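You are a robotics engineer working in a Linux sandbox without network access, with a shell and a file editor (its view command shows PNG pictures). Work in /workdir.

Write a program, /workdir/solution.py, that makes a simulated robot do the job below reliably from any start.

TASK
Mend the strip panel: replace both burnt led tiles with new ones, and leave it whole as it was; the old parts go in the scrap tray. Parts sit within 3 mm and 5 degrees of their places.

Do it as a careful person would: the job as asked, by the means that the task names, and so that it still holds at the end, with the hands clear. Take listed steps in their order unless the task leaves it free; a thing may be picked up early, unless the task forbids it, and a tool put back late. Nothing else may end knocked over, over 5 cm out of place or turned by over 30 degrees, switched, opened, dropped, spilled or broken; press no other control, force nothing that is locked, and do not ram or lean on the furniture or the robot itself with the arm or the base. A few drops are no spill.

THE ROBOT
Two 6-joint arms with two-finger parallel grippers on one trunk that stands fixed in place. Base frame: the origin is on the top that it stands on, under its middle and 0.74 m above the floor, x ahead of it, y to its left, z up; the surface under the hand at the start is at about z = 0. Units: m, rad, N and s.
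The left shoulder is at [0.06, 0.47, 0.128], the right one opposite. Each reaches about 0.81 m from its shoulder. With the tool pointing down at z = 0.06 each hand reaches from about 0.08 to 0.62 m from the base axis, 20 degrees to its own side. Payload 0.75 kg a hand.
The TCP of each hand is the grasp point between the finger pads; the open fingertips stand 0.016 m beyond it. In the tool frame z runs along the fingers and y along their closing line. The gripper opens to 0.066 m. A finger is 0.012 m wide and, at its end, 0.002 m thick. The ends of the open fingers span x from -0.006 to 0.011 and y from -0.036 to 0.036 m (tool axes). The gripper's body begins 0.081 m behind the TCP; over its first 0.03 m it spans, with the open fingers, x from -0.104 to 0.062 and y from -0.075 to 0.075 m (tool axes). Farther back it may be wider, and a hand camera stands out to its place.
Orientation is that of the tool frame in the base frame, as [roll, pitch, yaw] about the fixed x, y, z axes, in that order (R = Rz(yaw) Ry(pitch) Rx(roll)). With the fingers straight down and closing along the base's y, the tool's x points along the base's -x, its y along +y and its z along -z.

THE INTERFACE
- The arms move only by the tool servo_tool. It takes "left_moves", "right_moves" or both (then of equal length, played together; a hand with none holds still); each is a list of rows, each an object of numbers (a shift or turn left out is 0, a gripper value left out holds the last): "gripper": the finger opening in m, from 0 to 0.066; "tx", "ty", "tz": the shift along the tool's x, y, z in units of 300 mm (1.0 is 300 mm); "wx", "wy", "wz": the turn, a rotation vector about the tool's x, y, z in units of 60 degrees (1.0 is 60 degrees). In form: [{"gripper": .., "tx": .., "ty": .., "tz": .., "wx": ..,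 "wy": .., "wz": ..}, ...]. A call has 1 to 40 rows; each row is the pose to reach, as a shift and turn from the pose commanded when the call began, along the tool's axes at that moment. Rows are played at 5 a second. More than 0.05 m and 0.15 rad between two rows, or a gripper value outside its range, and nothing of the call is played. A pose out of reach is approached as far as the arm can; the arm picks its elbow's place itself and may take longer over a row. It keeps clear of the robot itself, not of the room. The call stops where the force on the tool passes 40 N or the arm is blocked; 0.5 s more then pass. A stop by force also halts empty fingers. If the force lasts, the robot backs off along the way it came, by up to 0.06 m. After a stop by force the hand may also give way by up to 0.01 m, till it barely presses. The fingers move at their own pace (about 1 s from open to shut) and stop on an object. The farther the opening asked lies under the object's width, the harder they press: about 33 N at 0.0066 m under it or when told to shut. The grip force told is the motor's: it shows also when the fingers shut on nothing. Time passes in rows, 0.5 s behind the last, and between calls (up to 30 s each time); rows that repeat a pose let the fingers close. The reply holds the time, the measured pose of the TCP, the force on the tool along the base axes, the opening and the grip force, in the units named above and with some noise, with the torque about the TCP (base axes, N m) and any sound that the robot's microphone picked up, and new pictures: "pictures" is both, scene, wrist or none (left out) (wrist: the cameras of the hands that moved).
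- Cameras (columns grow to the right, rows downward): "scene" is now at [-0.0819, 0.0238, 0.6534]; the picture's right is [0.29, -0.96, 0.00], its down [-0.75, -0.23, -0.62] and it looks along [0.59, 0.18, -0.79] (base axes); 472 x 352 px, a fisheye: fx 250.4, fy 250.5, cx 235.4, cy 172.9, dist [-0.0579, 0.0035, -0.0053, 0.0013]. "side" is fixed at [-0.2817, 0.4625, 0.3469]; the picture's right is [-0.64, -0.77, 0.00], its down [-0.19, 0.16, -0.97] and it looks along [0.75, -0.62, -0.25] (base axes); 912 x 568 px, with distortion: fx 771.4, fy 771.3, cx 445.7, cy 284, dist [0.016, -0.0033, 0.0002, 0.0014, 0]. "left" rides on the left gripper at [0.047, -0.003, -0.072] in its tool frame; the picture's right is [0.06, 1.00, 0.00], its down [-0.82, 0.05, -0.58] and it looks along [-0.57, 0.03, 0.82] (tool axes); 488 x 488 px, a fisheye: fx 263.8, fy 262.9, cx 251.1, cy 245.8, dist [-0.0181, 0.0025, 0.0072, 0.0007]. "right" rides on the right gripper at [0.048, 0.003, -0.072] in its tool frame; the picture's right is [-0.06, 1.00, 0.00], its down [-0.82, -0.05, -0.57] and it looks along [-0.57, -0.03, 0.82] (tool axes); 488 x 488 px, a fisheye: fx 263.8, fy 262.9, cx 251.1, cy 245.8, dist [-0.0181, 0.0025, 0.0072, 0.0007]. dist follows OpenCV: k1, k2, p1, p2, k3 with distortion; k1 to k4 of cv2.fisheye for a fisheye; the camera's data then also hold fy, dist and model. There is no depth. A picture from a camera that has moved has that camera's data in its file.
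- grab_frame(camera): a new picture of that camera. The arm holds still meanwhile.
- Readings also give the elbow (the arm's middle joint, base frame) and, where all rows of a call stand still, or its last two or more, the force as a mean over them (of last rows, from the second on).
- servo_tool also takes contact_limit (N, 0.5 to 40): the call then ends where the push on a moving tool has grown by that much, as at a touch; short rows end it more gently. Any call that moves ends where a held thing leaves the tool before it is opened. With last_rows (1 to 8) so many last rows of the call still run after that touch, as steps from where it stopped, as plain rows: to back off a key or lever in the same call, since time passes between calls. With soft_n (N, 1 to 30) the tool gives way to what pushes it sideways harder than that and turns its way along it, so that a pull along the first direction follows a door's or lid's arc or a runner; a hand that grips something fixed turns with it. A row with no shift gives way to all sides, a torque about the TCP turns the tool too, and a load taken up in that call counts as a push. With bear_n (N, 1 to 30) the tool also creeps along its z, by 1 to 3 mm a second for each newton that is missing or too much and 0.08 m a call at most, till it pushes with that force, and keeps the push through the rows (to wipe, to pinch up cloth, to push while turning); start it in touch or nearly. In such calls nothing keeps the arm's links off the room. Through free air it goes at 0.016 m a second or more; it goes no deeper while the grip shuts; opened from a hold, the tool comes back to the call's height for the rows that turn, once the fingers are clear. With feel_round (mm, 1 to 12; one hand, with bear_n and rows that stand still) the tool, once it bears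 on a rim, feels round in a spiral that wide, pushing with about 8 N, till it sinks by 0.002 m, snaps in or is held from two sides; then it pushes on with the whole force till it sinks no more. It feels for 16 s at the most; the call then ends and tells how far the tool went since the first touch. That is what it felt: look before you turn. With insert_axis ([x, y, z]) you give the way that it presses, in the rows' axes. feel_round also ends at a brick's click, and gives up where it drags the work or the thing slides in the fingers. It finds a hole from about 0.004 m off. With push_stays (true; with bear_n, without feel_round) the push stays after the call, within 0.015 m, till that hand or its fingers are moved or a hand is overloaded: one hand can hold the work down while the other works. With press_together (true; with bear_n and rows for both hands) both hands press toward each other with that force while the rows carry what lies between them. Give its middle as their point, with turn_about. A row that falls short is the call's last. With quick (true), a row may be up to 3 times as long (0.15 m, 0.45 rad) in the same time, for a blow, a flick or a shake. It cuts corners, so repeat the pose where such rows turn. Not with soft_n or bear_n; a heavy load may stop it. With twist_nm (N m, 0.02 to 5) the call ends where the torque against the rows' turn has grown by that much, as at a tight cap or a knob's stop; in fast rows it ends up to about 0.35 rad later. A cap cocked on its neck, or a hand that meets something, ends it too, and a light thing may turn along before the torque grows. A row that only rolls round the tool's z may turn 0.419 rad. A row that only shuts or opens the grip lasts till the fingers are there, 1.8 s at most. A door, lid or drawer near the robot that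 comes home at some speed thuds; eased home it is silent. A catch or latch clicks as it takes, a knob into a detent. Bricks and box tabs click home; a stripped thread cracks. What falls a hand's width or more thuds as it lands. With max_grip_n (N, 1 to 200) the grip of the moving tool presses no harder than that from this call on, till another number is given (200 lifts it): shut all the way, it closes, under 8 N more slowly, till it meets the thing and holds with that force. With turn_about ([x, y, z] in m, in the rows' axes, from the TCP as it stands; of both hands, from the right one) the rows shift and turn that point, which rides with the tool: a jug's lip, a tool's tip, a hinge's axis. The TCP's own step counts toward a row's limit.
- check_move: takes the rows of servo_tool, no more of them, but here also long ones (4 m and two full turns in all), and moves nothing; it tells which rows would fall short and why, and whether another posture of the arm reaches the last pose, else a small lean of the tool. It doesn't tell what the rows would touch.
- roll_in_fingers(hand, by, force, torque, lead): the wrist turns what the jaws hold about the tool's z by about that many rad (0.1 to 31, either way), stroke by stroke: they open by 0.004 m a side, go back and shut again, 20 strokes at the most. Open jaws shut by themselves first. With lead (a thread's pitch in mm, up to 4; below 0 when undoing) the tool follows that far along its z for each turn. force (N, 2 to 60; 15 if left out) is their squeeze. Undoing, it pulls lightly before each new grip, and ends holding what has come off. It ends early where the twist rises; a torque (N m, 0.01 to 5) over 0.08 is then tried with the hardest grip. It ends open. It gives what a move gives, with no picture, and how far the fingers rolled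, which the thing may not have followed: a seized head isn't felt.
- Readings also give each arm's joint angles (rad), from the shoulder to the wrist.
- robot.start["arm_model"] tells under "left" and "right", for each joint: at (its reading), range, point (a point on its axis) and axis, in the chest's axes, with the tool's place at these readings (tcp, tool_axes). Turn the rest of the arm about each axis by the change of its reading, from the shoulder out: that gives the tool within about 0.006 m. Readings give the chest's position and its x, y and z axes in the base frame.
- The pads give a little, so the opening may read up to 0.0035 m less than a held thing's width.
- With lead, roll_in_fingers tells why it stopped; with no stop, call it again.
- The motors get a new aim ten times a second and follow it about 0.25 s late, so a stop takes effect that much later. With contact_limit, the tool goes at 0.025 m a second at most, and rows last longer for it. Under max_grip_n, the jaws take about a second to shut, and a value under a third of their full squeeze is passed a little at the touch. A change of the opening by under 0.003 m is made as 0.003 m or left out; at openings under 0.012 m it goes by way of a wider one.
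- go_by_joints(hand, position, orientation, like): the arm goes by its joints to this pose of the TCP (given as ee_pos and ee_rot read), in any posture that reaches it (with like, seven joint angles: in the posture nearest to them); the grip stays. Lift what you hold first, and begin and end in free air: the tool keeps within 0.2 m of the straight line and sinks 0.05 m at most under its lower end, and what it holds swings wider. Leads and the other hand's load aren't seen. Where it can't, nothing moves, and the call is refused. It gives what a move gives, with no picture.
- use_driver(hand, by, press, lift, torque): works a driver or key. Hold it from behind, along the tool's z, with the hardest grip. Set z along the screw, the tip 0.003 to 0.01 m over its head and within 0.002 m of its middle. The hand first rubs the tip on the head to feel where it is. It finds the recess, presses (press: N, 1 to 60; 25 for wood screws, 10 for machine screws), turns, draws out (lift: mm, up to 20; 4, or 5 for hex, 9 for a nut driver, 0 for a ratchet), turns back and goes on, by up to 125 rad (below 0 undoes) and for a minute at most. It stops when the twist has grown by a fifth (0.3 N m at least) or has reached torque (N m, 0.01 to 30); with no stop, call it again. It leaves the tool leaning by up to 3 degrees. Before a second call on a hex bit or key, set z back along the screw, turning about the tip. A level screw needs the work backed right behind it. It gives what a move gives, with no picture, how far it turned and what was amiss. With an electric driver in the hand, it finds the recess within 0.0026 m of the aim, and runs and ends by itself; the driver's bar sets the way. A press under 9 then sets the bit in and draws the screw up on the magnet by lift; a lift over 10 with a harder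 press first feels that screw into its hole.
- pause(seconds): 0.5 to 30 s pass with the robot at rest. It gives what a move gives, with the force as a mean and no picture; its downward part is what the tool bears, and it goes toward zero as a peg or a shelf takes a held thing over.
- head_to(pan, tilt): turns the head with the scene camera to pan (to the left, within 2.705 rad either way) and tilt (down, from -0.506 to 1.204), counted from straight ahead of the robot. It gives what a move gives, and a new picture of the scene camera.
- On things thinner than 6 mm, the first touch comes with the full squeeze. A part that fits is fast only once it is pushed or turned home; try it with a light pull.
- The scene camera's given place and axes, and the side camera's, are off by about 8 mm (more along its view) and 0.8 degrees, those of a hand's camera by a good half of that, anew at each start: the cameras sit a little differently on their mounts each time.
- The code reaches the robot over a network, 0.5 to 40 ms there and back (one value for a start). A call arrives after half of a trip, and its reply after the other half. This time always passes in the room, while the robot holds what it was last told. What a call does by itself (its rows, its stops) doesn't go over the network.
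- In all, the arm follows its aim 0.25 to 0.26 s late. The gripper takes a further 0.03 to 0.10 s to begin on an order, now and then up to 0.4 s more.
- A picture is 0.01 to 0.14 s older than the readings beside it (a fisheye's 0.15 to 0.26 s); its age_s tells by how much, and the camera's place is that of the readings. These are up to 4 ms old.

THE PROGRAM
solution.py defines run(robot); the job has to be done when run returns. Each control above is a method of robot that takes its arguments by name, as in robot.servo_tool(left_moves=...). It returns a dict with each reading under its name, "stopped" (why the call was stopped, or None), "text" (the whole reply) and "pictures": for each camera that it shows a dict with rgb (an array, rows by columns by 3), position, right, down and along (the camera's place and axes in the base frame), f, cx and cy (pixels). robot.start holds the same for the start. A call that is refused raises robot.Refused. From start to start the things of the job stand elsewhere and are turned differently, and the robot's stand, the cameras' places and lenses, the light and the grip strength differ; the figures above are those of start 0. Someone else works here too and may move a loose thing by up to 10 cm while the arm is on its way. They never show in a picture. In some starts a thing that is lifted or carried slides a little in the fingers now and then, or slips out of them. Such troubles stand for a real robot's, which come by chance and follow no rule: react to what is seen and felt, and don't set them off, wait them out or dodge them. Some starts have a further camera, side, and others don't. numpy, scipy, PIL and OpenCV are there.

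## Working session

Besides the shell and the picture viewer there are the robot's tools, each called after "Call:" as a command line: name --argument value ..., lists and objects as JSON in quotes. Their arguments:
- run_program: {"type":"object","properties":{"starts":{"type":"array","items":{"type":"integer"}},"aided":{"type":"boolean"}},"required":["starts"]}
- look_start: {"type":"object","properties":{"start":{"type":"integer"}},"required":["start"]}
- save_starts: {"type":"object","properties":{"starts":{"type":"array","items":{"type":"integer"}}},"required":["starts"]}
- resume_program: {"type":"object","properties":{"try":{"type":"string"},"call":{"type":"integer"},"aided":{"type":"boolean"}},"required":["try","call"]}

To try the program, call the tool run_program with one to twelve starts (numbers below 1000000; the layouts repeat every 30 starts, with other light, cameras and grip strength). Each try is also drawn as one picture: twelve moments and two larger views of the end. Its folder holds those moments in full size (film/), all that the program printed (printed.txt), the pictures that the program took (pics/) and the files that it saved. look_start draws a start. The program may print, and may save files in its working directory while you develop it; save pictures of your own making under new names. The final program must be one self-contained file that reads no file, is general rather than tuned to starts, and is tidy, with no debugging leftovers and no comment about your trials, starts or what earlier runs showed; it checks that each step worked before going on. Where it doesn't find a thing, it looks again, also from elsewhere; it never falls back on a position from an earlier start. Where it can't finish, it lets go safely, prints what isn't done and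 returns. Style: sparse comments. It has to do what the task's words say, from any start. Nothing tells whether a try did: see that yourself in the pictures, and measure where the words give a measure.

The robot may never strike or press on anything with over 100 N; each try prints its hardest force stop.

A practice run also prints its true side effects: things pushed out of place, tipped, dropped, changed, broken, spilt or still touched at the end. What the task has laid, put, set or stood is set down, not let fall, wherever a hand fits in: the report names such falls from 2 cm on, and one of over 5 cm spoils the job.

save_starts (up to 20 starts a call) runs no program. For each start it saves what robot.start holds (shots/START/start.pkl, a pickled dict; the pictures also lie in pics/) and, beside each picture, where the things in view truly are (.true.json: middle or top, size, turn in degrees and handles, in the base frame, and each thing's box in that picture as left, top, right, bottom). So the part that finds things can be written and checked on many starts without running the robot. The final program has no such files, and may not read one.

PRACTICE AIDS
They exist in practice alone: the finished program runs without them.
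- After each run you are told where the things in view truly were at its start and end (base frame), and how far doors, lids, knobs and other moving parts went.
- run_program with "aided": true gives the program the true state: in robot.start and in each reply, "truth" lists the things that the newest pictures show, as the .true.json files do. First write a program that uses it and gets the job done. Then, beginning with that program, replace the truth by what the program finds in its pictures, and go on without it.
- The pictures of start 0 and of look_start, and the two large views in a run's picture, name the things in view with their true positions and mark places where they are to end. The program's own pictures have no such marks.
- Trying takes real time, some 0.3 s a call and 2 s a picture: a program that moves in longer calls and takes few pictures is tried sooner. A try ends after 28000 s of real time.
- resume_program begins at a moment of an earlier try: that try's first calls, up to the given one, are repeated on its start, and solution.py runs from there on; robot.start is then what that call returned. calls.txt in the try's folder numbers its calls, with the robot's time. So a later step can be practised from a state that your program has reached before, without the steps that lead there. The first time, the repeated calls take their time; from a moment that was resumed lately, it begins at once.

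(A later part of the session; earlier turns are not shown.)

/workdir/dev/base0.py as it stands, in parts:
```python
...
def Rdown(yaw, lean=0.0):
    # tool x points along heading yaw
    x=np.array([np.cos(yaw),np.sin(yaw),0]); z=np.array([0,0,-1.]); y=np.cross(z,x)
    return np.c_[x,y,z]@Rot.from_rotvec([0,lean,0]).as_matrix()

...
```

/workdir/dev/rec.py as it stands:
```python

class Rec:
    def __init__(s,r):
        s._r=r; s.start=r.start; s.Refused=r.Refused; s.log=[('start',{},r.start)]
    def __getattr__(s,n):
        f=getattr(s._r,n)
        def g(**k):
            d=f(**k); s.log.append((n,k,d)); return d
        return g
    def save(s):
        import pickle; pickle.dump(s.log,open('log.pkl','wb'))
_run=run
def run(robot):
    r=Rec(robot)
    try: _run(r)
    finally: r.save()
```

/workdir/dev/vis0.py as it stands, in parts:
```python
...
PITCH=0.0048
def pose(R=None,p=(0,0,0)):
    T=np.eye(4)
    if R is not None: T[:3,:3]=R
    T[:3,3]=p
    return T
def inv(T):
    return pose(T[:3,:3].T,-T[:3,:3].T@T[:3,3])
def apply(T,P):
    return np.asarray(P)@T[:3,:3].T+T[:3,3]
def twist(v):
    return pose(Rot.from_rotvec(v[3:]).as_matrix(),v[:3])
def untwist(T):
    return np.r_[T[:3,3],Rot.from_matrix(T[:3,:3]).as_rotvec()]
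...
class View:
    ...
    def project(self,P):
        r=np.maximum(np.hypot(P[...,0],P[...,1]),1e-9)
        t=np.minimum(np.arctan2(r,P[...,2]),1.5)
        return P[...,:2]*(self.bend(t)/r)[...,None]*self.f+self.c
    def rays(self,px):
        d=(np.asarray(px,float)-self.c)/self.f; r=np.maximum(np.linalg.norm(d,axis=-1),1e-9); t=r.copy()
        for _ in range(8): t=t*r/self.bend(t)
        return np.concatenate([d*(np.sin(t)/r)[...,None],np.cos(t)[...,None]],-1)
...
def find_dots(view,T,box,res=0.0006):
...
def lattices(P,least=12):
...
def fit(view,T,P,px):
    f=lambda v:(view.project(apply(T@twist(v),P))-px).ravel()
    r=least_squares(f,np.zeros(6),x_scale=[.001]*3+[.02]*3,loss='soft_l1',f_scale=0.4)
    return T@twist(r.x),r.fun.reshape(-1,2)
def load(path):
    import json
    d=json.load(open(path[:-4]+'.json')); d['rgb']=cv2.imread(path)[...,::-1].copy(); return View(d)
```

```bash
cd /workdir; cat > dev/kin0.py <<'E'
class Chain:
    def __init__(s,m,chest):
        keep=[i for i,a in enumerate(m['axis']) if np.linalg.norm(a)>0.5]; s.keep=keep
        s.q0=np.array(m['at'])[keep]; s.pt=np.array(m['point'])[keep]+chest
        s.ax=np.array(m['axis'])[keep]; s.ax/=np.linalg.norm(s.ax,axis=1)[:,None]
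        u,_,vt=np.linalg.svd(np.array(m['tool_axes']).T); s.T0=pose(u@vt,np.array(m['tcp'])+chest)
        s.lim=np.array(m['range'])[keep]
    def fk(s,q,jac=False):
        Rs=Rot.from_rotvec(s.ax*(q-s.q0)[:,None]).as_matrix()
        T=np.eye(4); A=[];P=[]
        for R,a,p in zip(Rs,s.ax,s.pt):
            A.append(T[:3,:3]@a); P.append(apply(T,p)); T=T@pose(R,p-R@p)
        T=T@s.T0
        if not jac: return T
        A=np.array(A); return T,np.r_[np.cross(A,T[:3,3]-np.array(P)).T,A.T]
    def ik(s,T,q):
        q=q.copy()
        for _ in range(30):
            F,J=s.fk(q,True); e=gap(T,F)
            dq=np.linalg.solve(J.T@J+1e-6*np.eye(6),J.T@e); q+=dq*min(1,0.3/(abs(dq).max()+1e-12))
            if abs(dq).max()<1e-6: break
        return q
def gap(A,B):
    return np.r_[A[:3,3]-B[:3,3],Rot.from_matrix(A[:3,:3]@B[:3,:3].T).as_rotvec()]
def readpose(d,side):
    return pose(Rot.from_euler('xyz',d[side+'_ee_rot']).as_matrix(),d[side+'_ee_pos'])
E
cat > tmp/t2.py <<'E'
import sys,pickle; sys.path.insert(0,'dev')
exec(open('dev/vis0.py').read()); exec(open('dev/kin0.py').read())
np.set_printoptions(precision=2,suppress=True,linewidth=200)
W=pose(p=(0.31,-0.01,0.054))
out={}
for st in (0,4,12):
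  log=pickle.load(open(f'runs/005_start{st}/log.pkl','rb'))
  for side in ('right','left'):
    ch=Chain(log[0][2]['arm_model'][side],np.array([0,0,0.128]))
    rows=[]; Xs=[]; fe=[]
    for n,k,d in log[1:]:
        if side+'_moves' not in k or side not in d.get('pictures',{}): continue
        q=np.array(d[side+'_joint angles'])[ch.keep]; Tr=readpose(d,side)
        fe.append(gap(Tr,ch.fk(q)))
        v=View(d['pictures'][side]); Xs.append(untwist(inv(Tr)@v.T))
        T=inv(v.T)@W
        P,px=find_dots(v,T,(-0.07,0.07,-0.16,0.16)); L=lattices(P)
        if not L: continue
        ij,ids=L[0]; ij=ij-ij.min(0)
        cnt=np.bincount(ij[:,0]); 
        if len(cnt)<8: continue
        ij[:,0]-=np.argmax(np.convolve(cnt,np.ones(8),'valid')); ok=(ij[:,0]>=0)&(ij[:,0]<8); ij=ij[ok]; ids=ids[ok]
        ij[:,1]+=int(np.round(np.median(P[ids,1]/PITCH+23.5-ij[:,1]))) if ij[:,1].max()!=47 else 0
        M=np.c_[(ij[:,0]-3.5)*PITCH,(ij[:,1]-23.5)*PITCH,0*ij[:,0]]
        T2,res=fit(v,T,M,px[ids])
        rows.append(dict(q=ch.ik(Tr,q),Tr=Tr,Tc=inv(T2),full=np.ptp(ij[:,1])==47,n=len(ids),X=inv(Tr)@v.T,w=d[side+'_width'],F=d[side+'_ft_force']))
    print(st,side,'fk-read',np.mean(fe,0)*1e3,np.std(fe,0)*1e3,'X',np.mean(Xs,0)*1e3,np.std(Xs,0)*1e3,len(rows),sum(r['full'] for r in rows))
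    out[st,side]=(log[0][2]['arm_model'][side],rows)
pickle.dump(out,open('tmp/cal.pkl','wb'))
E
python3 tmp/t2.py
cat > tmp/t3.py <<'E'
import sys,pickle
exec(open('dev/vis0.py').read()); exec(open('dev/kin0.py').read())
np.set_printoptions(precision=2,suppress=True,linewidth=200)
W=pose(p=(0.31,-0.01,0.054))
for (st,side),(m,rows) in pickle.load(open('tmp/cal.pkl','rb')).items():
    ch=Chain(m,np.array([0,0,0.128])); X=rows[0]['X']
    def res(x):
        o=[]
        for r in rows:
            T=ch.fk(r['q']+x[:6]); T[:3,3]+=x[12:15]
            e=gap(W@r['Tc'],T@twist(x[6:12])@X)
            if not r['full']: e[1]=(e[1]+PITCH/2)%PITCH-PITCH/2
            o.append(e)
        return np.array(o)
    wt=np.array([1e3]*3+[300]*3)
    f=lambda x,s:np.r_[(res(x)*wt*np.array([1 if r['full'] else s for r in rows])[:,None]).ravel(),x/np.r_[[.1]*6,[.005]*3,[.01]*3,[.02]*3]*0.5]
    x=least_squares(f,np.zeros(15),args=(0,)).x; x=least_squares(f,x,args=(1,),loss='soft_l1').x
    e=res(x); print(st,side,'dq',np.degrees(x[:6]),'dX',x[6:9]*1e3,np.degrees(x[9:12]),'dp',x[12:]*1e3,'rms',e[:,:3].std(0)*1e3,np.degrees(e[:,3:].std(0)))
    if st==0 and side=='right':
        for r,a in zip(rows,e): print(r['full'],r['n'],r['q'],a[:3]*1e3,np.degrees(a[3:]))
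E
python3 tmp/t3.py
```

```text
0 right fk-read [ 0.   -0.07  0.04 -0.22 -0.12  0.11] [0.34 0.25 0.3  1.18 0.74 0.93] X [  48.13    2.61  -71.57 -470.11 -496.09 1572.55] [0.66 0.46 0.22 1.43 0.91 0.66] 26 10
0 left fk-read [ 0.08  0.12 -0.02  0.18 -0.24  0.08] [0.32 0.23 0.37 1.29 0.85 1.12] X [  47.37   -2.33  -71.81 -489.17 -461.42 1457.14] [0.32 0.52 0.11 0.85 1.06 0.73] 27 10
4 right fk-read [-0.05  0.08  0.04  0.26 -0.14 -0.12] [0.39 0.23 0.35 1.14 1.   0.96] X [  47.55    2.2   -71.56 -468.74 -498.26 1574.05] [0.63 0.55 0.15 1.06 0.75 0.64] 27 11
4 left fk-read [ 0.13 -0.05  0.17 -0.36 -0.46 -0.14] [0.3  0.29 0.38 1.2  0.87 1.17] X [  47.92   -2.51  -71.85 -490.59 -461.34 1459.53] [0.67 0.36 0.16 0.7  0.99 0.72] 27 6
12 right fk-read [-0.01  0.03  0.01  0.09 -0.11 -0.02] [0.35 0.28 0.41 1.07 1.04 0.9 ] X [  48.14    2.73  -71.6  -468.34 -499.36 1573.89] [0.66 0.45 0.12 1.73 1.07 0.54] 26 13
12 left fk-read [-0.01 -0.04 -0.11  0.3   0.04 -0.29] [0.27 0.25 0.34 1.06 0.9  1.  ] X [  47.33   -2.34  -71.8  -491.84 -460.96 1459.88] [0.34 0.53 0.14 1.24 1.76 0.81] 27 7
0 right dq [ 1.8  -0.7   1.1  -5.61  0.39  0.77] dX [-3.35  1.71  0.12] [0.1  0.41 0.01] dp [ 4.86  6.89 -3.17] rms [0.41 0.21 0.38] [0.05 0.13 0.09]
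True 349 [ 1.01  0.4   1.1  -0.    1.64 -0.56] [-0.04 -0.41  0.39] [-0.01 -0.01 -0.02]
True 349 [ 1.01  0.41  1.26 -0.01  1.47 -0.56] [ 0.   -0.42 -0.09] [ 0.04  0.06 -0.02]
True 334 [ 1.01  0.43  1.38 -0.01  1.33 -0.56] [-0.23 -0.22 -0.  ] [ 0.08 -0.04  0.05]
False 272 [ 0.96  0.34  1.55 -0.    1.26 -0.61] [0.21 0.19 0.04] [-0.02 -0.03  0.1 ]
False 316 [ 1.07  0.48  1.32  0.08  1.2  -0.53] [-0.25 -0.08 -0.11] [0.08 0.06 0.04]
False 258 [ 1.06  0.55  1.16  0.13  1.21 -0.55] [-0.32 -0.18 -0.05] [0.04 0.13 0.02]
True 349 [ 1.11  0.45  1.07 -0.    1.65  0.24] [0.35 0.02 0.41] [-0.03  0.21 -0.08]
True 349 [ 1.18  0.54  0.82 -0.01  1.79  1.17] [0.65 0.15 0.24] [-0.05  0.27 -0.25]
False 232 [ 1.25  0.31  1.27 -0.01  1.58  1.24] [1.31 0.31 1.62] [ 0.08  0.4  -0.02]
True 352 [ 1.01  0.46  1.01 -0.01  1.67  1.01] [-0.34  0.43 -0.3 ] [-0.1   0.   -0.14]
True 326 [ 1.04  0.52  0.92 -0.01  1.71  1.91] [-0.12  0.08 -0.38] [-0.06  0.01 -0.1 ]
False 269 [ 0.99  0.51  0.96 -0.    1.69  2.55] [-1.25 -0.24  0.07] [ 0.02 -0.34 -0.06]
True 349 [1.02 0.46 1.07 0.13 1.41 2.58] [-0.01  0.16 -0.02] [-0.03 -0.03 -0.08]
True 349 [ 1.02  0.46  1.04 -0.    1.66  1.38] [-0.2   0.16 -0.41] [-0.1  -0.02 -0.1 ]
False 236 [ 1.02  0.45  1.04 -0.    1.65  0.33] [ 0.07 -0.09 -0.24] [-0.01  0.06 -0.14]
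True 343 [ 1.    0.36  1.33 -0.01  1.46 -0.57] [ 0.1  -0.16 -0.11] [ 0.06 -0.05  0.06]
False 278 [ 1.    0.39  1.51 -0.01  1.22 -0.57] [-0.07  0.33  0.25] [-0.05 -0.01  0.  ]
False 289 [ 1.    0.39  1.5  -0.01  1.25 -0.57] [ 0.02  0.04 -0.18] [ 0.04 -0.01  0.09]
False 283 [ 1.    0.39  1.52 -0.01  1.25 -0.56] [ 0.14 -0.11 -0.11] [0.02 0.02 0.1 ]
False 289 [ 0.98  0.4   1.48 -0.01  1.26 -0.59] [-0.12  0.    0.06] [-0.01 -0.08  0.08]
False 288 [ 1.    0.41  1.46 -0.01  1.27 -0.57] [-0.2  -0.03 -0.06] [-0.01 -0.06  0.1 ]
False 280 [ 0.98  0.38  1.53 -0.01  1.24 -0.59] [-0.04  0.22 -0.23] [ 0.05 -0.04  0.09]
False 276 [ 0.98  0.37  1.53 -0.01  1.27 -0.59] [0.25 0.09 0.11] [-0.04  0.02  0.07]
False 280 [ 0.98  0.36  1.5  -0.01  1.3  -0.59] [ 0.03 -0.21 -0.12] [0.03 0.   0.07]
False 273 [ 0.98  0.35  1.48 -0.01  1.33 -0.59] [0.03 0.03 0.04] [ 0.02  0.04 -0.01]
False 307 [ 0.98  0.34  1.43 -0.    1.39 -0.59] [ 0.16 -0.06 -0.06] [ 0.04 -0.02  0.04]
0 left dq [ 0.52 -0.33  0.56 -1.75 -0.45  0.91] dX [ 6.04  4.21 -5.29] [-0.1   0.07 -0.01] dp [ 0.11 -1.99 -1.01] rms [0.39 0.31 0.24] [0.11 0.1  0.07]
4 right dq [-0.42 -0.29  0.57  0.77  1.34  2.04] dX [-1.78  4.87  2.01] [0.53 0.41 0.02] dp [ 4.86  1.52 -0.49] rms [0.55 0.28 0.26] [0.1  0.19 0.06]
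4 left dq [ 0.26 -0.56  0.47 -0.83 -0.13 -0.32] dX [-4.02 -1.59  1.94] [0.07 0.11 0.  ] dp [ 0.79 -2.08 -2.64] rms [0.44 0.33 0.34] [0.11 0.14 0.05]
12 right dq [ 0.05 -0.22  0.52 -1.22  1.14 -1.35] dX [ 4.17  7.13 -8.59] [-0.35 -0.16 -0.01] dp [ 3.77  3.99 -0.82] rms [0.31 0.26 0.25] [0.07 0.11 0.06]
12 left dq [ 1.07 -0.15  0.83 -3.22  0.69 -2.48] dX [ 4.43 -2.36  4.54] [-0.25  0.45  0.02] dp [ 4.65 -2.7  -1.11] rms [0.43 0.23 0.27] [0.1  0.12 0.11]
```

```bash
cd /workdir; cat > tmp/t4.py <<'E'
import pickle,cv2,numpy as np
log=pickle.load(open('runs/005_start0/log.pkl','rb'))
ims=[d['pictures']['right']['rgb'] for n,k,d in log[1:] if 'right_moves' in k and 'right' in d.get('pictures',{})]
m=np.percentile(np.array(ims[:22]),75,axis=0)
g=lambda a:(255*(a/255.)**0.55).astype(np.uint8)[170:420,30:470,::-1]
cv2.imwrite('tmp/a.png',np.vstack([cv2.resize(g(x),None,fx=3,fy=3,interpolation=cv2.INTER_CUBIC) for x in (m,ims[24])]))
E
python3 tmp/t4.py
```

```text
(no output)
```

View /workdir/tmp/a.png

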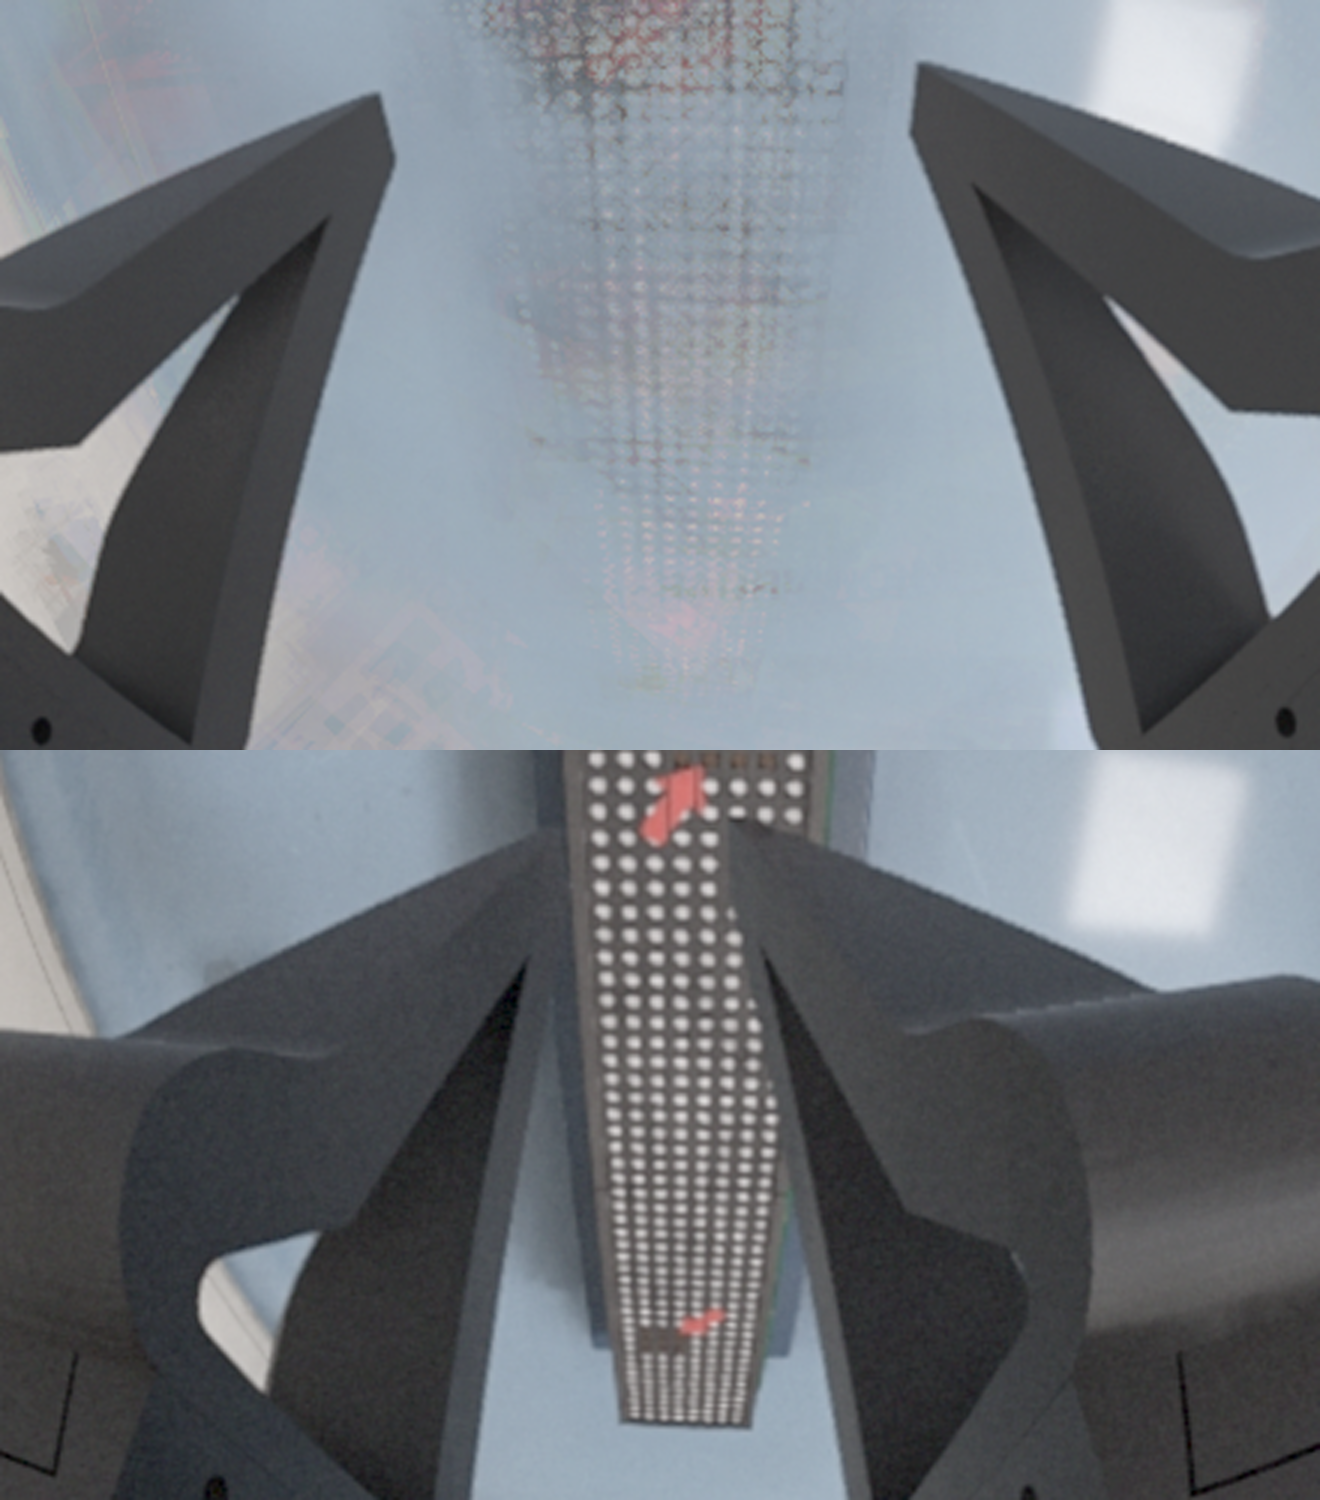

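```bash
cd /workdir; cat > tmp/t5.py <<'E'
import sys,pickle
exec(open('dev/vis0.py').read()); exec(open('dev/kin0.py').read())
from scipy.ndimage import map_coordinates
np.set_printoptions(precision=2,suppress=True,linewidth=200)
log=pickle.load(open('runs/005_start0/log.pkl','rb'))
v=View(log[0][2]['pictures']['right']); X=inv(readpose(log[0][2],'right'))@v.T
print(X[:3,3]*1e3)
X=twist(np.r_[-3.35e-3,1.71e-3,0,np.radians([.1,.41,0])])@X
def back(px,y):
    r=X[:3,:3]@v.rays(np.array(px)/3+[30,170]); return (X[:3,3]+r*(y-X[1,3])/r[1])*1e3
for px in ((379,93),(395,158),(262,650),(0,258)): print(back(px,-0.033),back(px,-0.045))
for px in ((920,62),(911,133),(1075,650),(1319,200)): print(back(px,0.033),back(px,0.045))
for st in range(6):
    d=pickle.load(open(f'shots/{st}/start.pkl','rb'))
    for s in ('left','right'):
        X=inv(readpose(d,s))@View(d['pictures'][s]).T; print(s,untwist(X)*1e3)
E
python3 tmp/t5.py
```

```text
[ 47.74   1.57 -71.47]
[  8.23 -33.    11.38] [ -3.52 -45.    38.8 ]
[ -0.88 -33.    11.38] [-15.64 -45.    38.81]
[-12.63 -33.   -48.61] [-31.25 -45.   -40.96]
[ 26.82 -33.   -47.01] [ 21.19 -45.   -38.83]
[ 6.36 33.   16.29] [-8.86 45.   52.01]
[-4.1  33.   17.05] [-23.56  45.    53.08]
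[-14.43  33.   -49.51] [-38.08  45.   -40.47]
[ 27.57  33.   -48.37] [ 20.96  45.   -38.86]
left [  46.28   -2.88  -71.82 -489.49 -460.04 1457.05]
right [  47.74    1.57  -71.47 -468.95 -494.85 1572.59]
left [  48.28   -3.3   -71.91 -490.62 -460.25 1459.53]
right [  48.18    3.85  -71.6  -469.77 -496.79 1574.16]
left [  47.38   -3.6   -71.72 -491.17 -462.99 1461.46]
right [  48.2     2.31  -71.48 -471.05 -498.99 1576.36]
left [  47.76   -3.73  -72.18 -488.65 -462.09 1460.12]
right [  48.64    3.31  -71.77 -468.36 -497.92 1573.81]
left [  47.     -1.9   -71.88 -489.32 -462.9  1459.93]
right [  46.48    2.78  -71.61 -470.71 -498.55 1574.83]
left [  46.52   -3.17  -71.96 -490.43 -459.53 1460.3 ]
right [  47.74    1.9   -71.58 -469.21 -495.72 1574.52]
```

```bash
cd /workdir; cat > tmp/t6.py <<'E'
import sys,pickle,time
exec(open('dev/vis0.py').read()); exec(open('dev/kin0.py').read())
from scipy.ndimage import map_coordinates
np.set_printoptions(precision=2,suppress=True,linewidth=200)
def edges(G):
    xB,xC,xD,xA,yA,tB,yD=G*1e-3
    E=[]
    for sg in (1,-1):
        A=[xA,sg*yA,-0.03];B0=[xB,sg*(0.033+tB),0.016];B=[xB,sg*0.033,0.016];C=[xC,sg*0.033,0.016];D=[xD,sg*yD,-0.04]
        for a,b,ts in ((A,B0,np.linspace(0.05,0.9,12)),(B,C,np.linspace(0.2,0.8,6)),(C,D,np.linspace(0.08,0.98,12))):
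            a=np.array(a);b=np.array(b)
            for t in ts: E.append((a+(b-a)*t,(b-a)/np.linalg.norm(b-a),sg))
    return np.array([e[0] for e in E]),np.array([e[1] for e in E]),np.array([e[2] for e in E])
def proj(v,X,P,D,S):
    Xi=inv(X); p=v.project(apply(Xi,P)); t=v.project(apply(Xi,P+1e-4*D))-p; t/=np.linalg.norm(t,axis=1)[:,None]
    return p,np.c_[-t[:,1],t[:,0]]*S[:,None]
def samp(g,p): return map_coordinates(g,[p[...,1],p[...,0]],order=1,mode='nearest')
def calib(v,X0,G):
    g=np.log(cv2.GaussianBlur(v.rgb.max(2).astype(np.float32),(0,0),0.7)+15)
    P,D,S=edges(G); p,n=proj(v,X0,P,D,S)
    sh=np.stack(np.meshgrid(*[np.arange(-14,15,2)*1e-3]*3),-1).reshape(-1,3)
    pp=v.project((apply(inv(X0),P))[None]-(sh@X0[:3,:3])[:,None])
    sc=np.clip(samp(g,pp+5*n)-samp(g,pp-5*n),0,0.7).mean(1)
    x=np.r_[sh[sc.argmax()],0,0,0]
    mk=lambda x: pose(Rot.from_rotvec(x[3:]).as_matrix()@X0[:3,:3],X0[:3,3]+x[:3])
    lin=np.exp(g)
    for r in (8,3,3):
        p,n=proj(v,mk(x),P,D,S); s=np.arange(-r,r+.1,0.25)
        pr=p[:,None]+s[None,:,None]*n[:,None]
        d=samp(lin,pr+n[:,None])-samp(lin,pr-n[:,None]); k=d.argmax(1); ok=d.max(1)>8
        e=p+s[k,None]*n
        f=lambda x:np.r_[((proj(v,mk(x),P,D,S)[0]-e)*n).sum(1)[ok],x/np.r_[[.01]*3,[.003]*3]]
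        o=least_squares(f,x,loss='cauchy',f_scale=0.6,x_scale=[.001]*3+[.01]*3); x=o.x
    return x,e,n,ok,np.median(abs(o.fun[:-6])),sc.max()
data=[]
for st in range(30):
    d=pickle.load(open(f'shots/{st}/start.pkl','rb'))
    for s in ('left','right'):
        v=View(d['pictures'][s]); data.append((st,s,v,inv(readpose(d,s))@v.T))
G=np.array([7.,-2.5,-12,20,41,1.,33])
for it in range(3):
    R=[calib(v,X,G) for st,s,v,X in data]
    print('med',np.array([r[4] for r in R]).round(2).max(),'score',min(r[5] for r in R))
    def f(z):
        P,D,S=edges(z[:7]); o=[]
        for i,((st,s,v,X0),(x,e,n,ok,_,_)) in enumerate(zip(data,R)):
            x=z[7+6*i:13+6*i]; X=pose(Rot.from_rotvec(x[3:]).as_matrix()@X0[:3,:3],X0[:3,3]+x[:3])
            o.append(np.r_[((v.project(apply(inv(X),P))-e)*n).sum(1)*ok,0.3*x/np.r_[[.0045]*3,[.005]*3]])
        return np.concatenate(o)
    from scipy.sparse import lil_matrix
    sp=lil_matrix((66*60,367),dtype=int); sp[:,:7]=1
    for i in range(60): sp[66*i:66*i+66,7+6*i:13+6*i]=1
    o=least_squares(f,np.r_[G,np.concatenate([r[0] for r in R])],jac_sparsity=sp,loss='soft_l1',f_scale=0.4,x_scale='jac',max_nfev=40)
    G=o.x[:7]; xs=o.x[7:].reshape(-1,6); print(G,np.median(abs(o.fun)),xs.mean(0)*1e3,xs.std(0)*1e3)
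for (st,s,v,X),r,x in zip(data,R,xs):
    if st in (0,4,12): print(st,s,r[0]*1e3,x*1e3,r[4])
E
python3 tmp/t6.py
```

```text
med 0.33 score 0.6180739
[  8.84  -1.07 -19.2   18.98  51.99   1.81  37.57] 0.15629695350704126 [ 0.09  0.4  -0.02 -1.64  0.07 -1.07] [3.35 2.94 4.29 5.17 5.11 4.66]
med 0.25 score 0.61238
[  8.95  -0.83 -19.75  18.72  53.33   2.34  37.93] 0.16834366258517397 [ 0.33  0.42 -0.02 -1.53  0.01 -1.03] [3.38 3.   4.26 5.05 5.66 4.65]
med 0.24 score 0.6066742
[  9.02  -0.87 -19.6   18.68  53.32   1.91  37.84] 0.17416204867170915 [ 0.29  0.42 -0.03 -1.49  0.05 -0.95] [3.39 3.02 4.26 4.83 5.17 4.61]
0 left [ 8.23  4.73 -5.42  0.17  0.47 -1.23] [ 8.13  4.47 -5.49 -1.45  1.32 -2.88] 0.23105980203601506
0 right [-1.59  3.11  1.5   0.86  1.18  0.32] [-1.75  3.37  1.42  3.12  3.22  1.92] 0.2010810732350659
4 left [ -1.46  -2.49   2.52   0.64  -0.56 -12.81] [ -1.41  -2.33   2.57   2.2   -1.99 -11.98] 0.22708113043986647
4 right [0.37 4.8  2.67 6.95 7.15 4.78] [0.24 5.02 2.63 8.66 8.35 6.49] 0.21336244007861796
12 left [ 5.53 -1.64  5.08 -2.02 10.66  0.33] [ 5.5  -1.89  5.1  -4.15 10.08 -1.29] 0.13064698830916877
12 right [ 5.62  8.39 -7.7  -0.12  1.36 -0.27] [ 5.39  8.18 -7.9  -1.73  4.5  -1.23] 0.21569600398867436
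```

```bash
cd /workdir; cat > tmp/t7.py <<'E'
import sys,pickle
exec(open('dev/vis0.py').read()); exec(open('dev/kin0.py').read())
np.set_printoptions(precision=1,suppress=True,linewidth=220)
for st,side in ((0,'right'),(4,'right'),(12,'left')):
    log=pickle.load(open(f'runs/005_start{st}/log.pkl','rb'))
    ch=Chain(log[0][2]['arm_model'][side],np.array([0,0,0.128]))
    C=readpose(log[0][2],side); q=np.array(log[0][2][side+'_joint angles'])[ch.keep]; qc=q.copy()
    print(st,side)
    for i,(n,k,d) in enumerate(log[1:]):
        if side+'_moves' not in k: continue
        r=k[side+'_moves'][-1]; C=C@twist(np.r_[np.array([r['tx'],r['ty'],r['tz']])*.3,np.array([r['wx'],r['wy'],r['wz']])*np.pi/3])
        q1=ch.ik(readpose(d,side),np.array(d[side+'_joint angles'])[ch.keep]); qc1=ch.ik(C,q1)
        J=ch.fk(q1,True)[1]; tau=J.T@np.r_[d[side+'_ft_force'],d[side+'_ft_torque']]
        if st==0 or i%29<9: print(' '.join('%6.0f'%a for a in (qc1-qc)*1e3),'| lag',' '.join('%5.1f'%a for a in (qc1-q1)*1e3),'| tau',' '.join('%5.2f'%a for a in tau))
        q,qc=q1,qc1
E
python3 tmp/t7.py
```

```text
0 right
   312    314   -351     -2     17  -1255 | lag   2.9  -0.2   0.2   4.2  -5.7  -2.0 | tau -0.19  0.49  1.61 -0.06  1.18  0.07
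     0      4    161      0   -165      0 | lag   3.0   1.3   3.6   4.8  -2.0   0.3 | tau -0.20 -0.96 -0.94 -0.10 -0.24  0.01
     0     32    119     -0   -150      0 | lag   3.3   7.6   7.3   4.8  -6.1  -0.1 | tau  0.04 -0.51 -0.39  0.00 -0.05 -0.00
   -48   -110    173     -0    -64    -48 | lag  -0.6 -15.8   9.6   2.4  -6.8   0.4 | tau  0.04  0.30 -1.25 -0.00 -1.00  0.04
   111    153   -235     89    -71     84 | lag   3.6  -1.7   5.6   9.4 -13.4   1.5 | tau  0.69  0.23  1.36  0.11  1.01 -0.05
   -23     67   -168     48     27    -29 | lag  -5.0   3.3  -6.7  11.7  -2.4  -6.7 | tau  0.20  0.72  1.87 -0.05  1.23  0.05
    64   -117    -97   -137    440    796 | lag   3.5 -16.6 -15.7   4.3   5.5   1.9 | tau  0.43  1.25  0.61  0.20 -0.21 -0.03
    63    106   -242      1    136    935 | lag   1.3  -0.2  -3.5   8.1  -2.3   6.6 | tau -0.48  0.71  1.70 -0.15  1.32 -0.09
    70   -248    461      0   -213     70 | lag   3.4 -19.2   4.8   9.2  -3.1   7.0 | tau -0.21  0.10 -1.53 -0.09 -1.27 -0.02
  -243    172   -267     -0     95   -243 | lag  -6.9  -0.2   0.3   7.8  -3.0  -4.5 | tau  0.40  0.56  1.82  0.18  1.34  0.05
    39     55    -92      0     35    911 | lag   2.9   0.2   1.7   8.0  -6.4   7.1 | tau -0.39  1.02  1.98 -0.17  1.31 -0.03
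   -56    -31     51     -0    -21    642 | lag  -6.3 -21.9   6.9   5.1  -0.9   6.4 | tau  0.20 -0.46 -1.90  0.02 -1.57 -0.05
    33    -56    114    137   -281     25 | lag   1.5 -27.5  16.3   7.5  -8.7   1.9 | tau -0.15 -0.63 -2.07 -0.01 -1.53 -0.05
     2      8    -36   -137    252  -1212 | lag   2.6 -17.4  10.6   4.0  -3.2  -5.6 | tau  0.32 -0.66 -1.18  0.20 -0.73  0.05
     0      0     -0     -0      1  -1047 | lag   3.0 -15.5   5.3   4.0   1.5  -4.2 | tau -0.13 -0.73 -1.90  0.02 -1.31  0.03
   -34    -97    286     -1   -189   -907 | lag -12.3 -14.8   0.1   6.6   3.4 -11.3 | tau  0.02 -0.70 -2.00 -0.01 -1.19  0.02
     0     62    178     -0   -239      0 | lag -10.0  10.1   2.7   5.8   3.8  -8.2 | tau  0.06 -0.52 -0.69  0.04 -0.24  0.03
    -0    -11    -18      0     29     -0 | lag  -8.0  -1.7  -7.9   6.6   2.9  -8.3 | tau  0.31  0.71  1.11  0.18  0.44  0.07
    19    -17     28      0    -10     19 | lag   2.9 -16.0   4.2   6.4   1.4   0.6 | tau -0.01 -0.31 -1.93 -0.04 -1.23 -0.05
   -37     35    -57     -0     21    -37 | lag  -5.3  12.5 -17.2   5.7   8.4  -7.2 | tau  0.34  0.88  1.84  0.21  0.94  0.08
    30      9    -15      0      6     30 | lag   5.3  11.2 -12.5   5.8   4.9   3.4 | tau  0.15  0.38  1.48  0.07  0.92 -0.03
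   -24    -54     86     -0    -32    -24 | lag  -6.8 -15.9   6.1   6.8   0.9  -7.2 | tau  0.18  0.02 -1.35  0.14 -0.96  0.05
    -0    -10    -19      0     29     -0 | lag  -6.9 -13.7 -11.9   6.5   4.5  -7.2 | tau  0.02  1.17  0.63  0.08 -0.13  0.02
    -0    -10    -20      0     29     -0 | lag  -6.6 -16.0  -7.2   6.7  -0.1  -6.7 | tau  0.22  1.06  0.72  0.16  0.02  0.05
    -0     -9    -21      0     30     -0 | lag  -6.1 -17.5  -3.9   7.0  -4.2  -4.1 | tau  0.14  0.86  0.32  0.13 -0.23  0.05
    -0     -8    -22      0     30     -0 | lag  -6.2 -16.8  -3.7   7.5  -6.0  -4.2 | tau -0.25  0.78  0.18 -0.07 -0.29  0.05
    -0     -7    -24      0     31     -0 | lag  -3.7 -16.4  -3.4   3.0  -3.5  -0.6 | tau -0.24  0.60  0.19 -0.05 -0.21  0.06
    -0      2   -371     -0    370     -0 | lag  -3.7  -0.4  -3.4   1.5  -1.2   0.4 | tau  0.34  0.24  1.61  0.18  1.26  0.01
  -341   -728    841     -0   -114   -341 | lag  -6.1   0.0  -3.0  -0.7  10.5  -4.4 | tau  0.19 -0.11 -1.21  0.14 -0.72  0.03
4 right
   129    248   -264     -3     -4  -1435 | lag   2.4   1.8  -0.1   3.1  -5.6 -11.6 | tau -0.14  0.67  1.76  0.02  1.15  0.05
     0      4    161     -0   -165      0 | lag   2.5  -1.6  18.6   2.7 -10.7  -9.9 | tau -0.05 -1.11 -0.82  0.03 -0.06  0.06
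     0     32    119     -0   -150      0 | lag   2.2   0.1  18.0   3.1 -10.4  -8.7 | tau -0.61 -0.88 -0.71 -0.17 -0.07  0.05
   -48   -110    173     -0    -64    -48 | lag  -4.7 -20.2  12.9   4.3  -6.9  -9.3 | tau  0.47  0.26 -1.73  0.28 -1.35  0.10
   111    153   -235     89    -71     84 | lag   2.1   5.6  -4.9   8.9  -2.4  -1.5 | tau -0.64  0.54  1.76 -0.40  1.16 -0.10
   -23     67   -168     48     27    -29 | lag  -7.4   3.3  -3.1   9.9  -4.8 -10.9 | tau  0.48  0.37  1.39  0.11  1.05  0.05
    64   -117    -97   -137    440    796 | lag   2.6 -18.6  -4.5   4.8  -1.8   3.0 | tau -0.23  0.81  0.57 -0.09  0.01 -0.09
    63    106   -242      1    136    935 | lag   0.2   4.6  -5.2   8.0  -0.1   3.5 | tau  0.45  1.13  1.89  0.23  1.25 -0.03
  -341   -728    841     -0   -114   -341 | lag  -5.2  -0.3   2.9  -3.5   4.5  -5.7 | tau -0.14 -0.03 -1.27 -0.10 -0.82  0.06
12 left
  -307   -906   1062     -9   -158   -308 | lag   1.4   2.9  -3.2  -7.6   8.4   2.7 | tau -0.04  0.16 -0.89 -0.02 -0.66  0.05
   393    866   -903      7     14  -1172 | lag   4.8   9.4  -7.0   2.4  -3.3  -4.2 | tau -0.22  0.86  1.80 -0.08  1.17  0.03
     0     -5    175     -0   -170      0 | lag   3.8   1.0  10.7   1.6  -7.3  -1.5 | tau -0.37 -1.16 -1.19 -0.14 -0.37  0.04
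     0     26    125     -0   -151      0 | lag   2.3   5.0  12.0   1.6  -6.8  -1.3 | tau  0.07 -0.31 -0.36  0.07 -0.10  0.05
   -45   -116    189     -0    -73    -45 | lag  -5.7 -14.6   5.4   0.8  -2.2  -6.2 | tau -0.04  0.15 -1.60 -0.01 -1.24  0.04
   105    164   -259     85    -59     83 | lag   0.6   6.0  -1.5  10.1  -4.5  -1.4 | tau -0.19  0.25  1.02 -0.17  0.73 -0.06
   -23     76   -185     46     35    -26 | lag  -5.4   4.7  -3.0   9.5  -4.3  -6.5 | tau  0.32  1.30  2.19  0.00  1.35  0.04
    63   -108   -105   -130    442    786 | lag   1.1 -14.4   0.5   4.3  -3.8   3.7 | tau  0.02  0.97  1.01  0.00  0.40 -0.04
    60    142   -314      1    172    933 | lag   3.3   1.8   2.0   4.3  -6.0   3.0 | tau -0.32  0.86  1.63 -0.15  1.42 -0.09
```

```bash
cd /workdir; cat > dev/e4.py <<'E'
class H:
    def __init__(s,r,side):
        s.r=r; s.side=side; s.ch=Chain(r.start['arm_model'][side],np.array(r.start['chest position'])); s.take(r.start); s.C=s.T.copy()
    def take(s,d):
        s.d=d; s.T=readpose(d,s.side); s.q=s.ch.ik(s.T,np.array(d[s.side+'_joint angles'])[s.ch.keep])
    def play(s,Ts,**kw):
        rows=[]
        for T in Ts:
            v=untwist(inv(s.C)@T); rows.append(dict(zip(('tx','ty','tz','wx','wy','wz'),map(float,np.r_[v[:3]/.3,v[3:]/(np.pi/3)]))))
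        d=s.r.servo_tool(**{s.side+'_moves':rows},**kw); s.C=Ts[-1]; s.take(d)
    def line(s,A,B,step=0.03):
        e=gap(B,A); n=max(1,int(np.ceil(max(np.linalg.norm(e[:3])/step,np.linalg.norm(e[3:])/.13))))
        return [shift(A,e*(i+1)/n) for i in range(n)]
def shift(T,e): return pose(Rot.from_rotvec(e[3:]).as_matrix()@T[:3,:3],T[:3,3]+e[:3])
def pe(e): return '%5.1f %5.1f %5.1f | %5.2f %5.2f %5.2f'%(*(e[:3]*1e3),*np.degrees(e[3:]))
def run(robot):
    A=H(robot,'right'); G=pose(Rdown(-np.pi/2),[0.31,-0.106,0.12])
    A.play(A.line(A.C,G)+[G]*2)
    qg=A.ch.ik(G,A.q); db=np.array([5,12,10,4,6,5])*1e-3
    print('A plain')
    for i in range(7):
        A.play([shift(A.C,gap(G,A.T))]*2); print(pe(gap(G,A.T)))
    for name,amps,rep in (('dither',[1.6,-1.4,1.2,-1.05,.9,-.75,.6,-.45,0],2),('dither1',[2.5,-2.3,2.1,-1.9,1.7,-1.5,1.35,-1.2,1.05,-.9,.75,-.6,.45,-.3,0],1)):
        print(name); aim=G.copy(); B=shift(G,np.r_[.02,.01,.02,0,0,0]); A.play(A.line(A.C,B))
        for i in range(5):
            qa=A.ch.ik(aim,qg); sg=np.array([1,1,-1,1,1,1])
            A.play([shift(aim,gap(A.ch.fk(qa+a*db*sg),A.ch.fk(qa))) for a in amps for _ in range(rep)]); e=gap(G,A.T); print(pe(e)); aim=shift(aim,e)
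    for step in (0.002,0.005):
        print('ilc',step); aim=G.copy()
        for i in range(6):
            qa=A.ch.ik(aim,qg); B=shift(aim,gap(A.ch.fk(qa+np.array([.02,-.04,-.04,.02,.03,.02])),A.ch.fk(qa)))
            A.play(A.line(A.C,B)+[B]+A.line(B,aim,step)+[aim]); e=gap(G,A.T); print(pe(e)); aim=shift(aim,e)
        print(' descend')
        for i in range(4):
            A.play(A.line(A.C,shift(A.C,np.r_[0,0,-.003,0,0,0]),.001)); print(pe(gap(G,A.T)))
    print('joint')
    for k in range(3):
        B=shift(G,np.r_[[(.02,.01,.02),(-.02,0,.02),(0,0,.03)][k],0,0,0]); A.play(A.line(A.C,B)+[B]); A.play(A.line(A.C,G,.01)+[G])
        for i in range(7):
            qc=A.ch.ik(A.C,qg); e=qg-A.q; lag=qc-A.q
            print(pe(gap(G,A.T)),'  e',np.round(e*1e3,1),'lag',np.round(lag*1e3,1))
            step=np.where(abs(e)<.0007,0,e+np.sign(e)*np.clip(0.5*db,0,np.maximum(0.6*db+np.sign(e)*([0,-.008,0,.005,0,0]-lag),0)))
            A.play([shift(A.C,gap(A.ch.fk(qc+step),A.ch.fk(qc)))]*2)
E
cat dev/base0.py dev/vis0.py dev/kin0.py dev/e4.py dev/rec.py > solution.py
```

```text
(no output)
```

Call:
run_program --starts '[0]' --aided true

```text
start 0: the program ran to its end; ended at 130 s after 67 calls; force stops 0; side effects: none; picture: runs/006_start0/film.png
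truly, at the start (base frame, m): led tile middle [0.31, 0.086, 0.044], turned -90.0 degrees; led tile middle [0.439, -0.013, 0.008], turned -6.0 degrees; led tile middle [0.31, 0.009, 0.044], turned -90.0 degrees; led tile middle [0.31, -0.029, 0.044], turned -90.0 degrees; led tile middle [0.31, -0.068, 0.044], turned -90.0 degrees; led tile middle [0.158, 0.007, 0.008], turned -18.0 degrees; louvred mask middle [0.31, 0.048, 0.046], turned -90.0 degrees; louvred mask middle [0.31, -0.068, 0.046], turned -90.0 degrees; burnt led tile middle [0.31, 0.048, 0.044], turned -90.0 degrees; burnt led tile middle [0.31, -0.106, 0.044], turned -90.0 degrees; scrap tray inside top [0.33, -0.285, 0.004], turned -90.0 degrees; scrap tray middle [0.33, -0.285, 0.013], turned -90.0 degrees; leaflet middle [0.623, 0.054, 0.133], turned -85.0 degrees; blue driver middle [0.36, 0.475, 0.01], turned -89.0 degrees; short green bar middle [0.265, 0.475, 0.009], turned -2.0 degrees
truly, at the end (base frame, m): led tile middle [0.31, 0.086, 0.044], turned -90.0 degrees; led tile middle [0.439, -0.013, 0.008], turned -6.0 degrees; led tile middle [0.31, 0.009, 0.044], turned -90.0 degrees; led tile middle [0.31, -0.029, 0.044], turned -90.0 degrees; led tile middle [0.31, -0.068, 0.044], turned -90.0 degrees; led tile middle [0.158, 0.007, 0.008], turned -18.0 degrees; louvred mask middle [0.31, 0.048, 0.046], turned -90.0 degrees; louvred mask middle [0.31, -0.068, 0.046], turned -90.0 degrees; burnt led tile middle [0.31, 0.048, 0.044], turned -90.0 degrees; burnt led tile middle [0.31, -0.106, 0.044], turned -90.0 degrees; scrap tray inside top [0.33, -0.285, 0.004], turned -90.0 degrees; scrap tray middle [0.33, -0.285, 0.013], turned -90.0 degrees; leaflet middle [0.623, 0.054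, 0.133], turned -85.0 degrees; blue driver middle [0.36, 0.475, 0.01], turned -89.0 degrees; short green bar middle [0.265, 0.475, 0.009], turned -2.0 degrees
.17 -0.02  0.01
  0.3  -0.3   6.2 | -0.17 -0.02  0.01
  0.1  -0.1   9.4 | -0.17 -0.02  0.01
  0.0   0.4  12.3 | -0.11 -0.02  0.01
joint
 -2.9   0.9   6.7 |  0.80 -0.49  0.19   e [  6.2 -19.5   6.7   0.9  -3.5   2.7] lag [  6.2 -19.5   6.7   0.9  -3.5   2.7]
  1.1  -0.9   0.1 | -0.11  0.21 -0.22   e [-4.   1.9 -3.3  1.9  5.  -0.7] lag [  2.1 -17.6   3.4   4.8   1.4   2.3]
  2.1   0.0  -0.1 |  0.11 -0.03 -0.10   e [-4.2  2.7 -3.7  0.7 -0.9 -2.6] lag [-4.6 -8.9 -5.3  7.5  2.7 -2.8]
  1.7   0.1  -0.5 |  0.11  0.02 -0.27   e [-3.7  2.9 -2.7  1.5 -1.6  0.7] lag [-8.3 -0.  -8.7  8.3 -2.  -2.3]
 -0.1   0.0  -0.5 | -0.23  0.09  0.01   e [ 0.6  3.  -2.8 -1.   4.   0.7] lag [ -7.7   3.  -11.5   7.3   0.4   0.9]
 -1.3   0.6  -1.4 | -0.29  0.03  0.18   e [ 4.3  3.3 -0.2 -2.4  1.3  1.6] lag [ -4.1   6.3 -11.7   2.9   4.8   1.9]
 -1.4   1.1  -1.4 | -0.11 -0.02  0.18   e [ 4.7  2.5  1.1 -1.5 -2.1  1.9] lag [  3.1   8.7 -10.4   1.1   2.7   4.9]
  4.0  -0.2  -0.5 |  0.11  0.09 -0.10   e [-8.9  6.8 -8.5  2.5  1.  -7.7] lag [-8.9  6.8 -8.5  2.5  1.  -7.7]
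  0.4  -0.1   0.3 |  0.11  0.09 -0.10   e [-2.  -0.3 -0.6  2.5  0.1 -0.8] lag [-10.9   6.5  -9.2   7.    3.7  -8.5]
 -0.1   0.1   0.2 | -0.00  0.09 -0.10   e [-0.3  0.5 -1.5  1.4  1.9  1.2] lag [-11.1   7.3 -10.    8.8   5.5  -7.3]
 -0.7   1.0   0.2 | -0.00 -0.32  0.30   e [ 4.7 -0.8  0.6 -4.8 -2.9  0.7] lag [-6.2  5.9 -9.4  4.   2.6 -4.2]
 -2.5   0.2   0.2 | -0.23  0.21  0.18   e [ 4.6 -0.8  0.5  0.7  5.6  1.2] lag [ 0.9 -0.9 -9.5  3.3  5.2 -3.6]
 -0.6   0.1  -0.2 |  0.00  0.09  0.01   e [ 0.7 -0.1  0.8  1.4  0.2  0.1] lag [ 3.7 -7.  -9.2  6.7  5.3 -1. ]
  0.0   0.6  -0.2 |  0.17 -0.09  0.13   e [ 0.6 -0.4  1.3  0.4 -4.3 -1.7] lag [ 3.6 -7.3 -2.9  7.8  0.9 -2.8]
 -0.8  -1.1  -4.9 | -0.40  0.32  0.07   e [-0.2  5.4  8.6  0.7 -5.1 -1.6] lag [-0.2  5.4  8.6  0.7 -5.1 -1.6]
 -0.9  -0.1  -0.5 | -0.11  0.44  0.01   e [-0.8  2.4 -1.9  5.3  5.5 -2.3] lag [-0.8  7.8  6.7  5.3  0.4 -5.3]
  0.5   0.7   1.1 |  0.17 -0.21  0.07   e [ 0.5 -1.1 -2.2 -1.3 -1.3 -0.3] lag [-2.5  6.7 -0.5  6.   2.1 -5.7]
  0.2   0.4   1.1 |  0.11 -0.09  0.07   e [ 0.2 -1.1 -2.  -0.2  0.6 -0.9] lag [-2.8 -0.4 -7.5  3.8 -0.2 -6.2]
 -0.3  -0.5  -1.6 | -0.00  0.03 -0.22   e [-0.3 -0.4  6.1  0.5 -5.4  3.4] lag [-3.3 -6.8 -1.5  4.5 -6.2 -2.9]
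 -1.2  -1.5  -0.6 | -0.29  0.32 -0.22   e [-0.5 -1.   3.6  1.8  4.7  2.9] lag [-3.5 -7.4  7.1  5.8 -1.5  2.5]
  0.9   1.3   2.3 |  0.23 -0.21 -0.10   e [ 0.3 -0.3 -7.5 -0.7  2.5  2.3] lag [ -2.7 -13.7  -0.4   6.7   4.    5.3]
```

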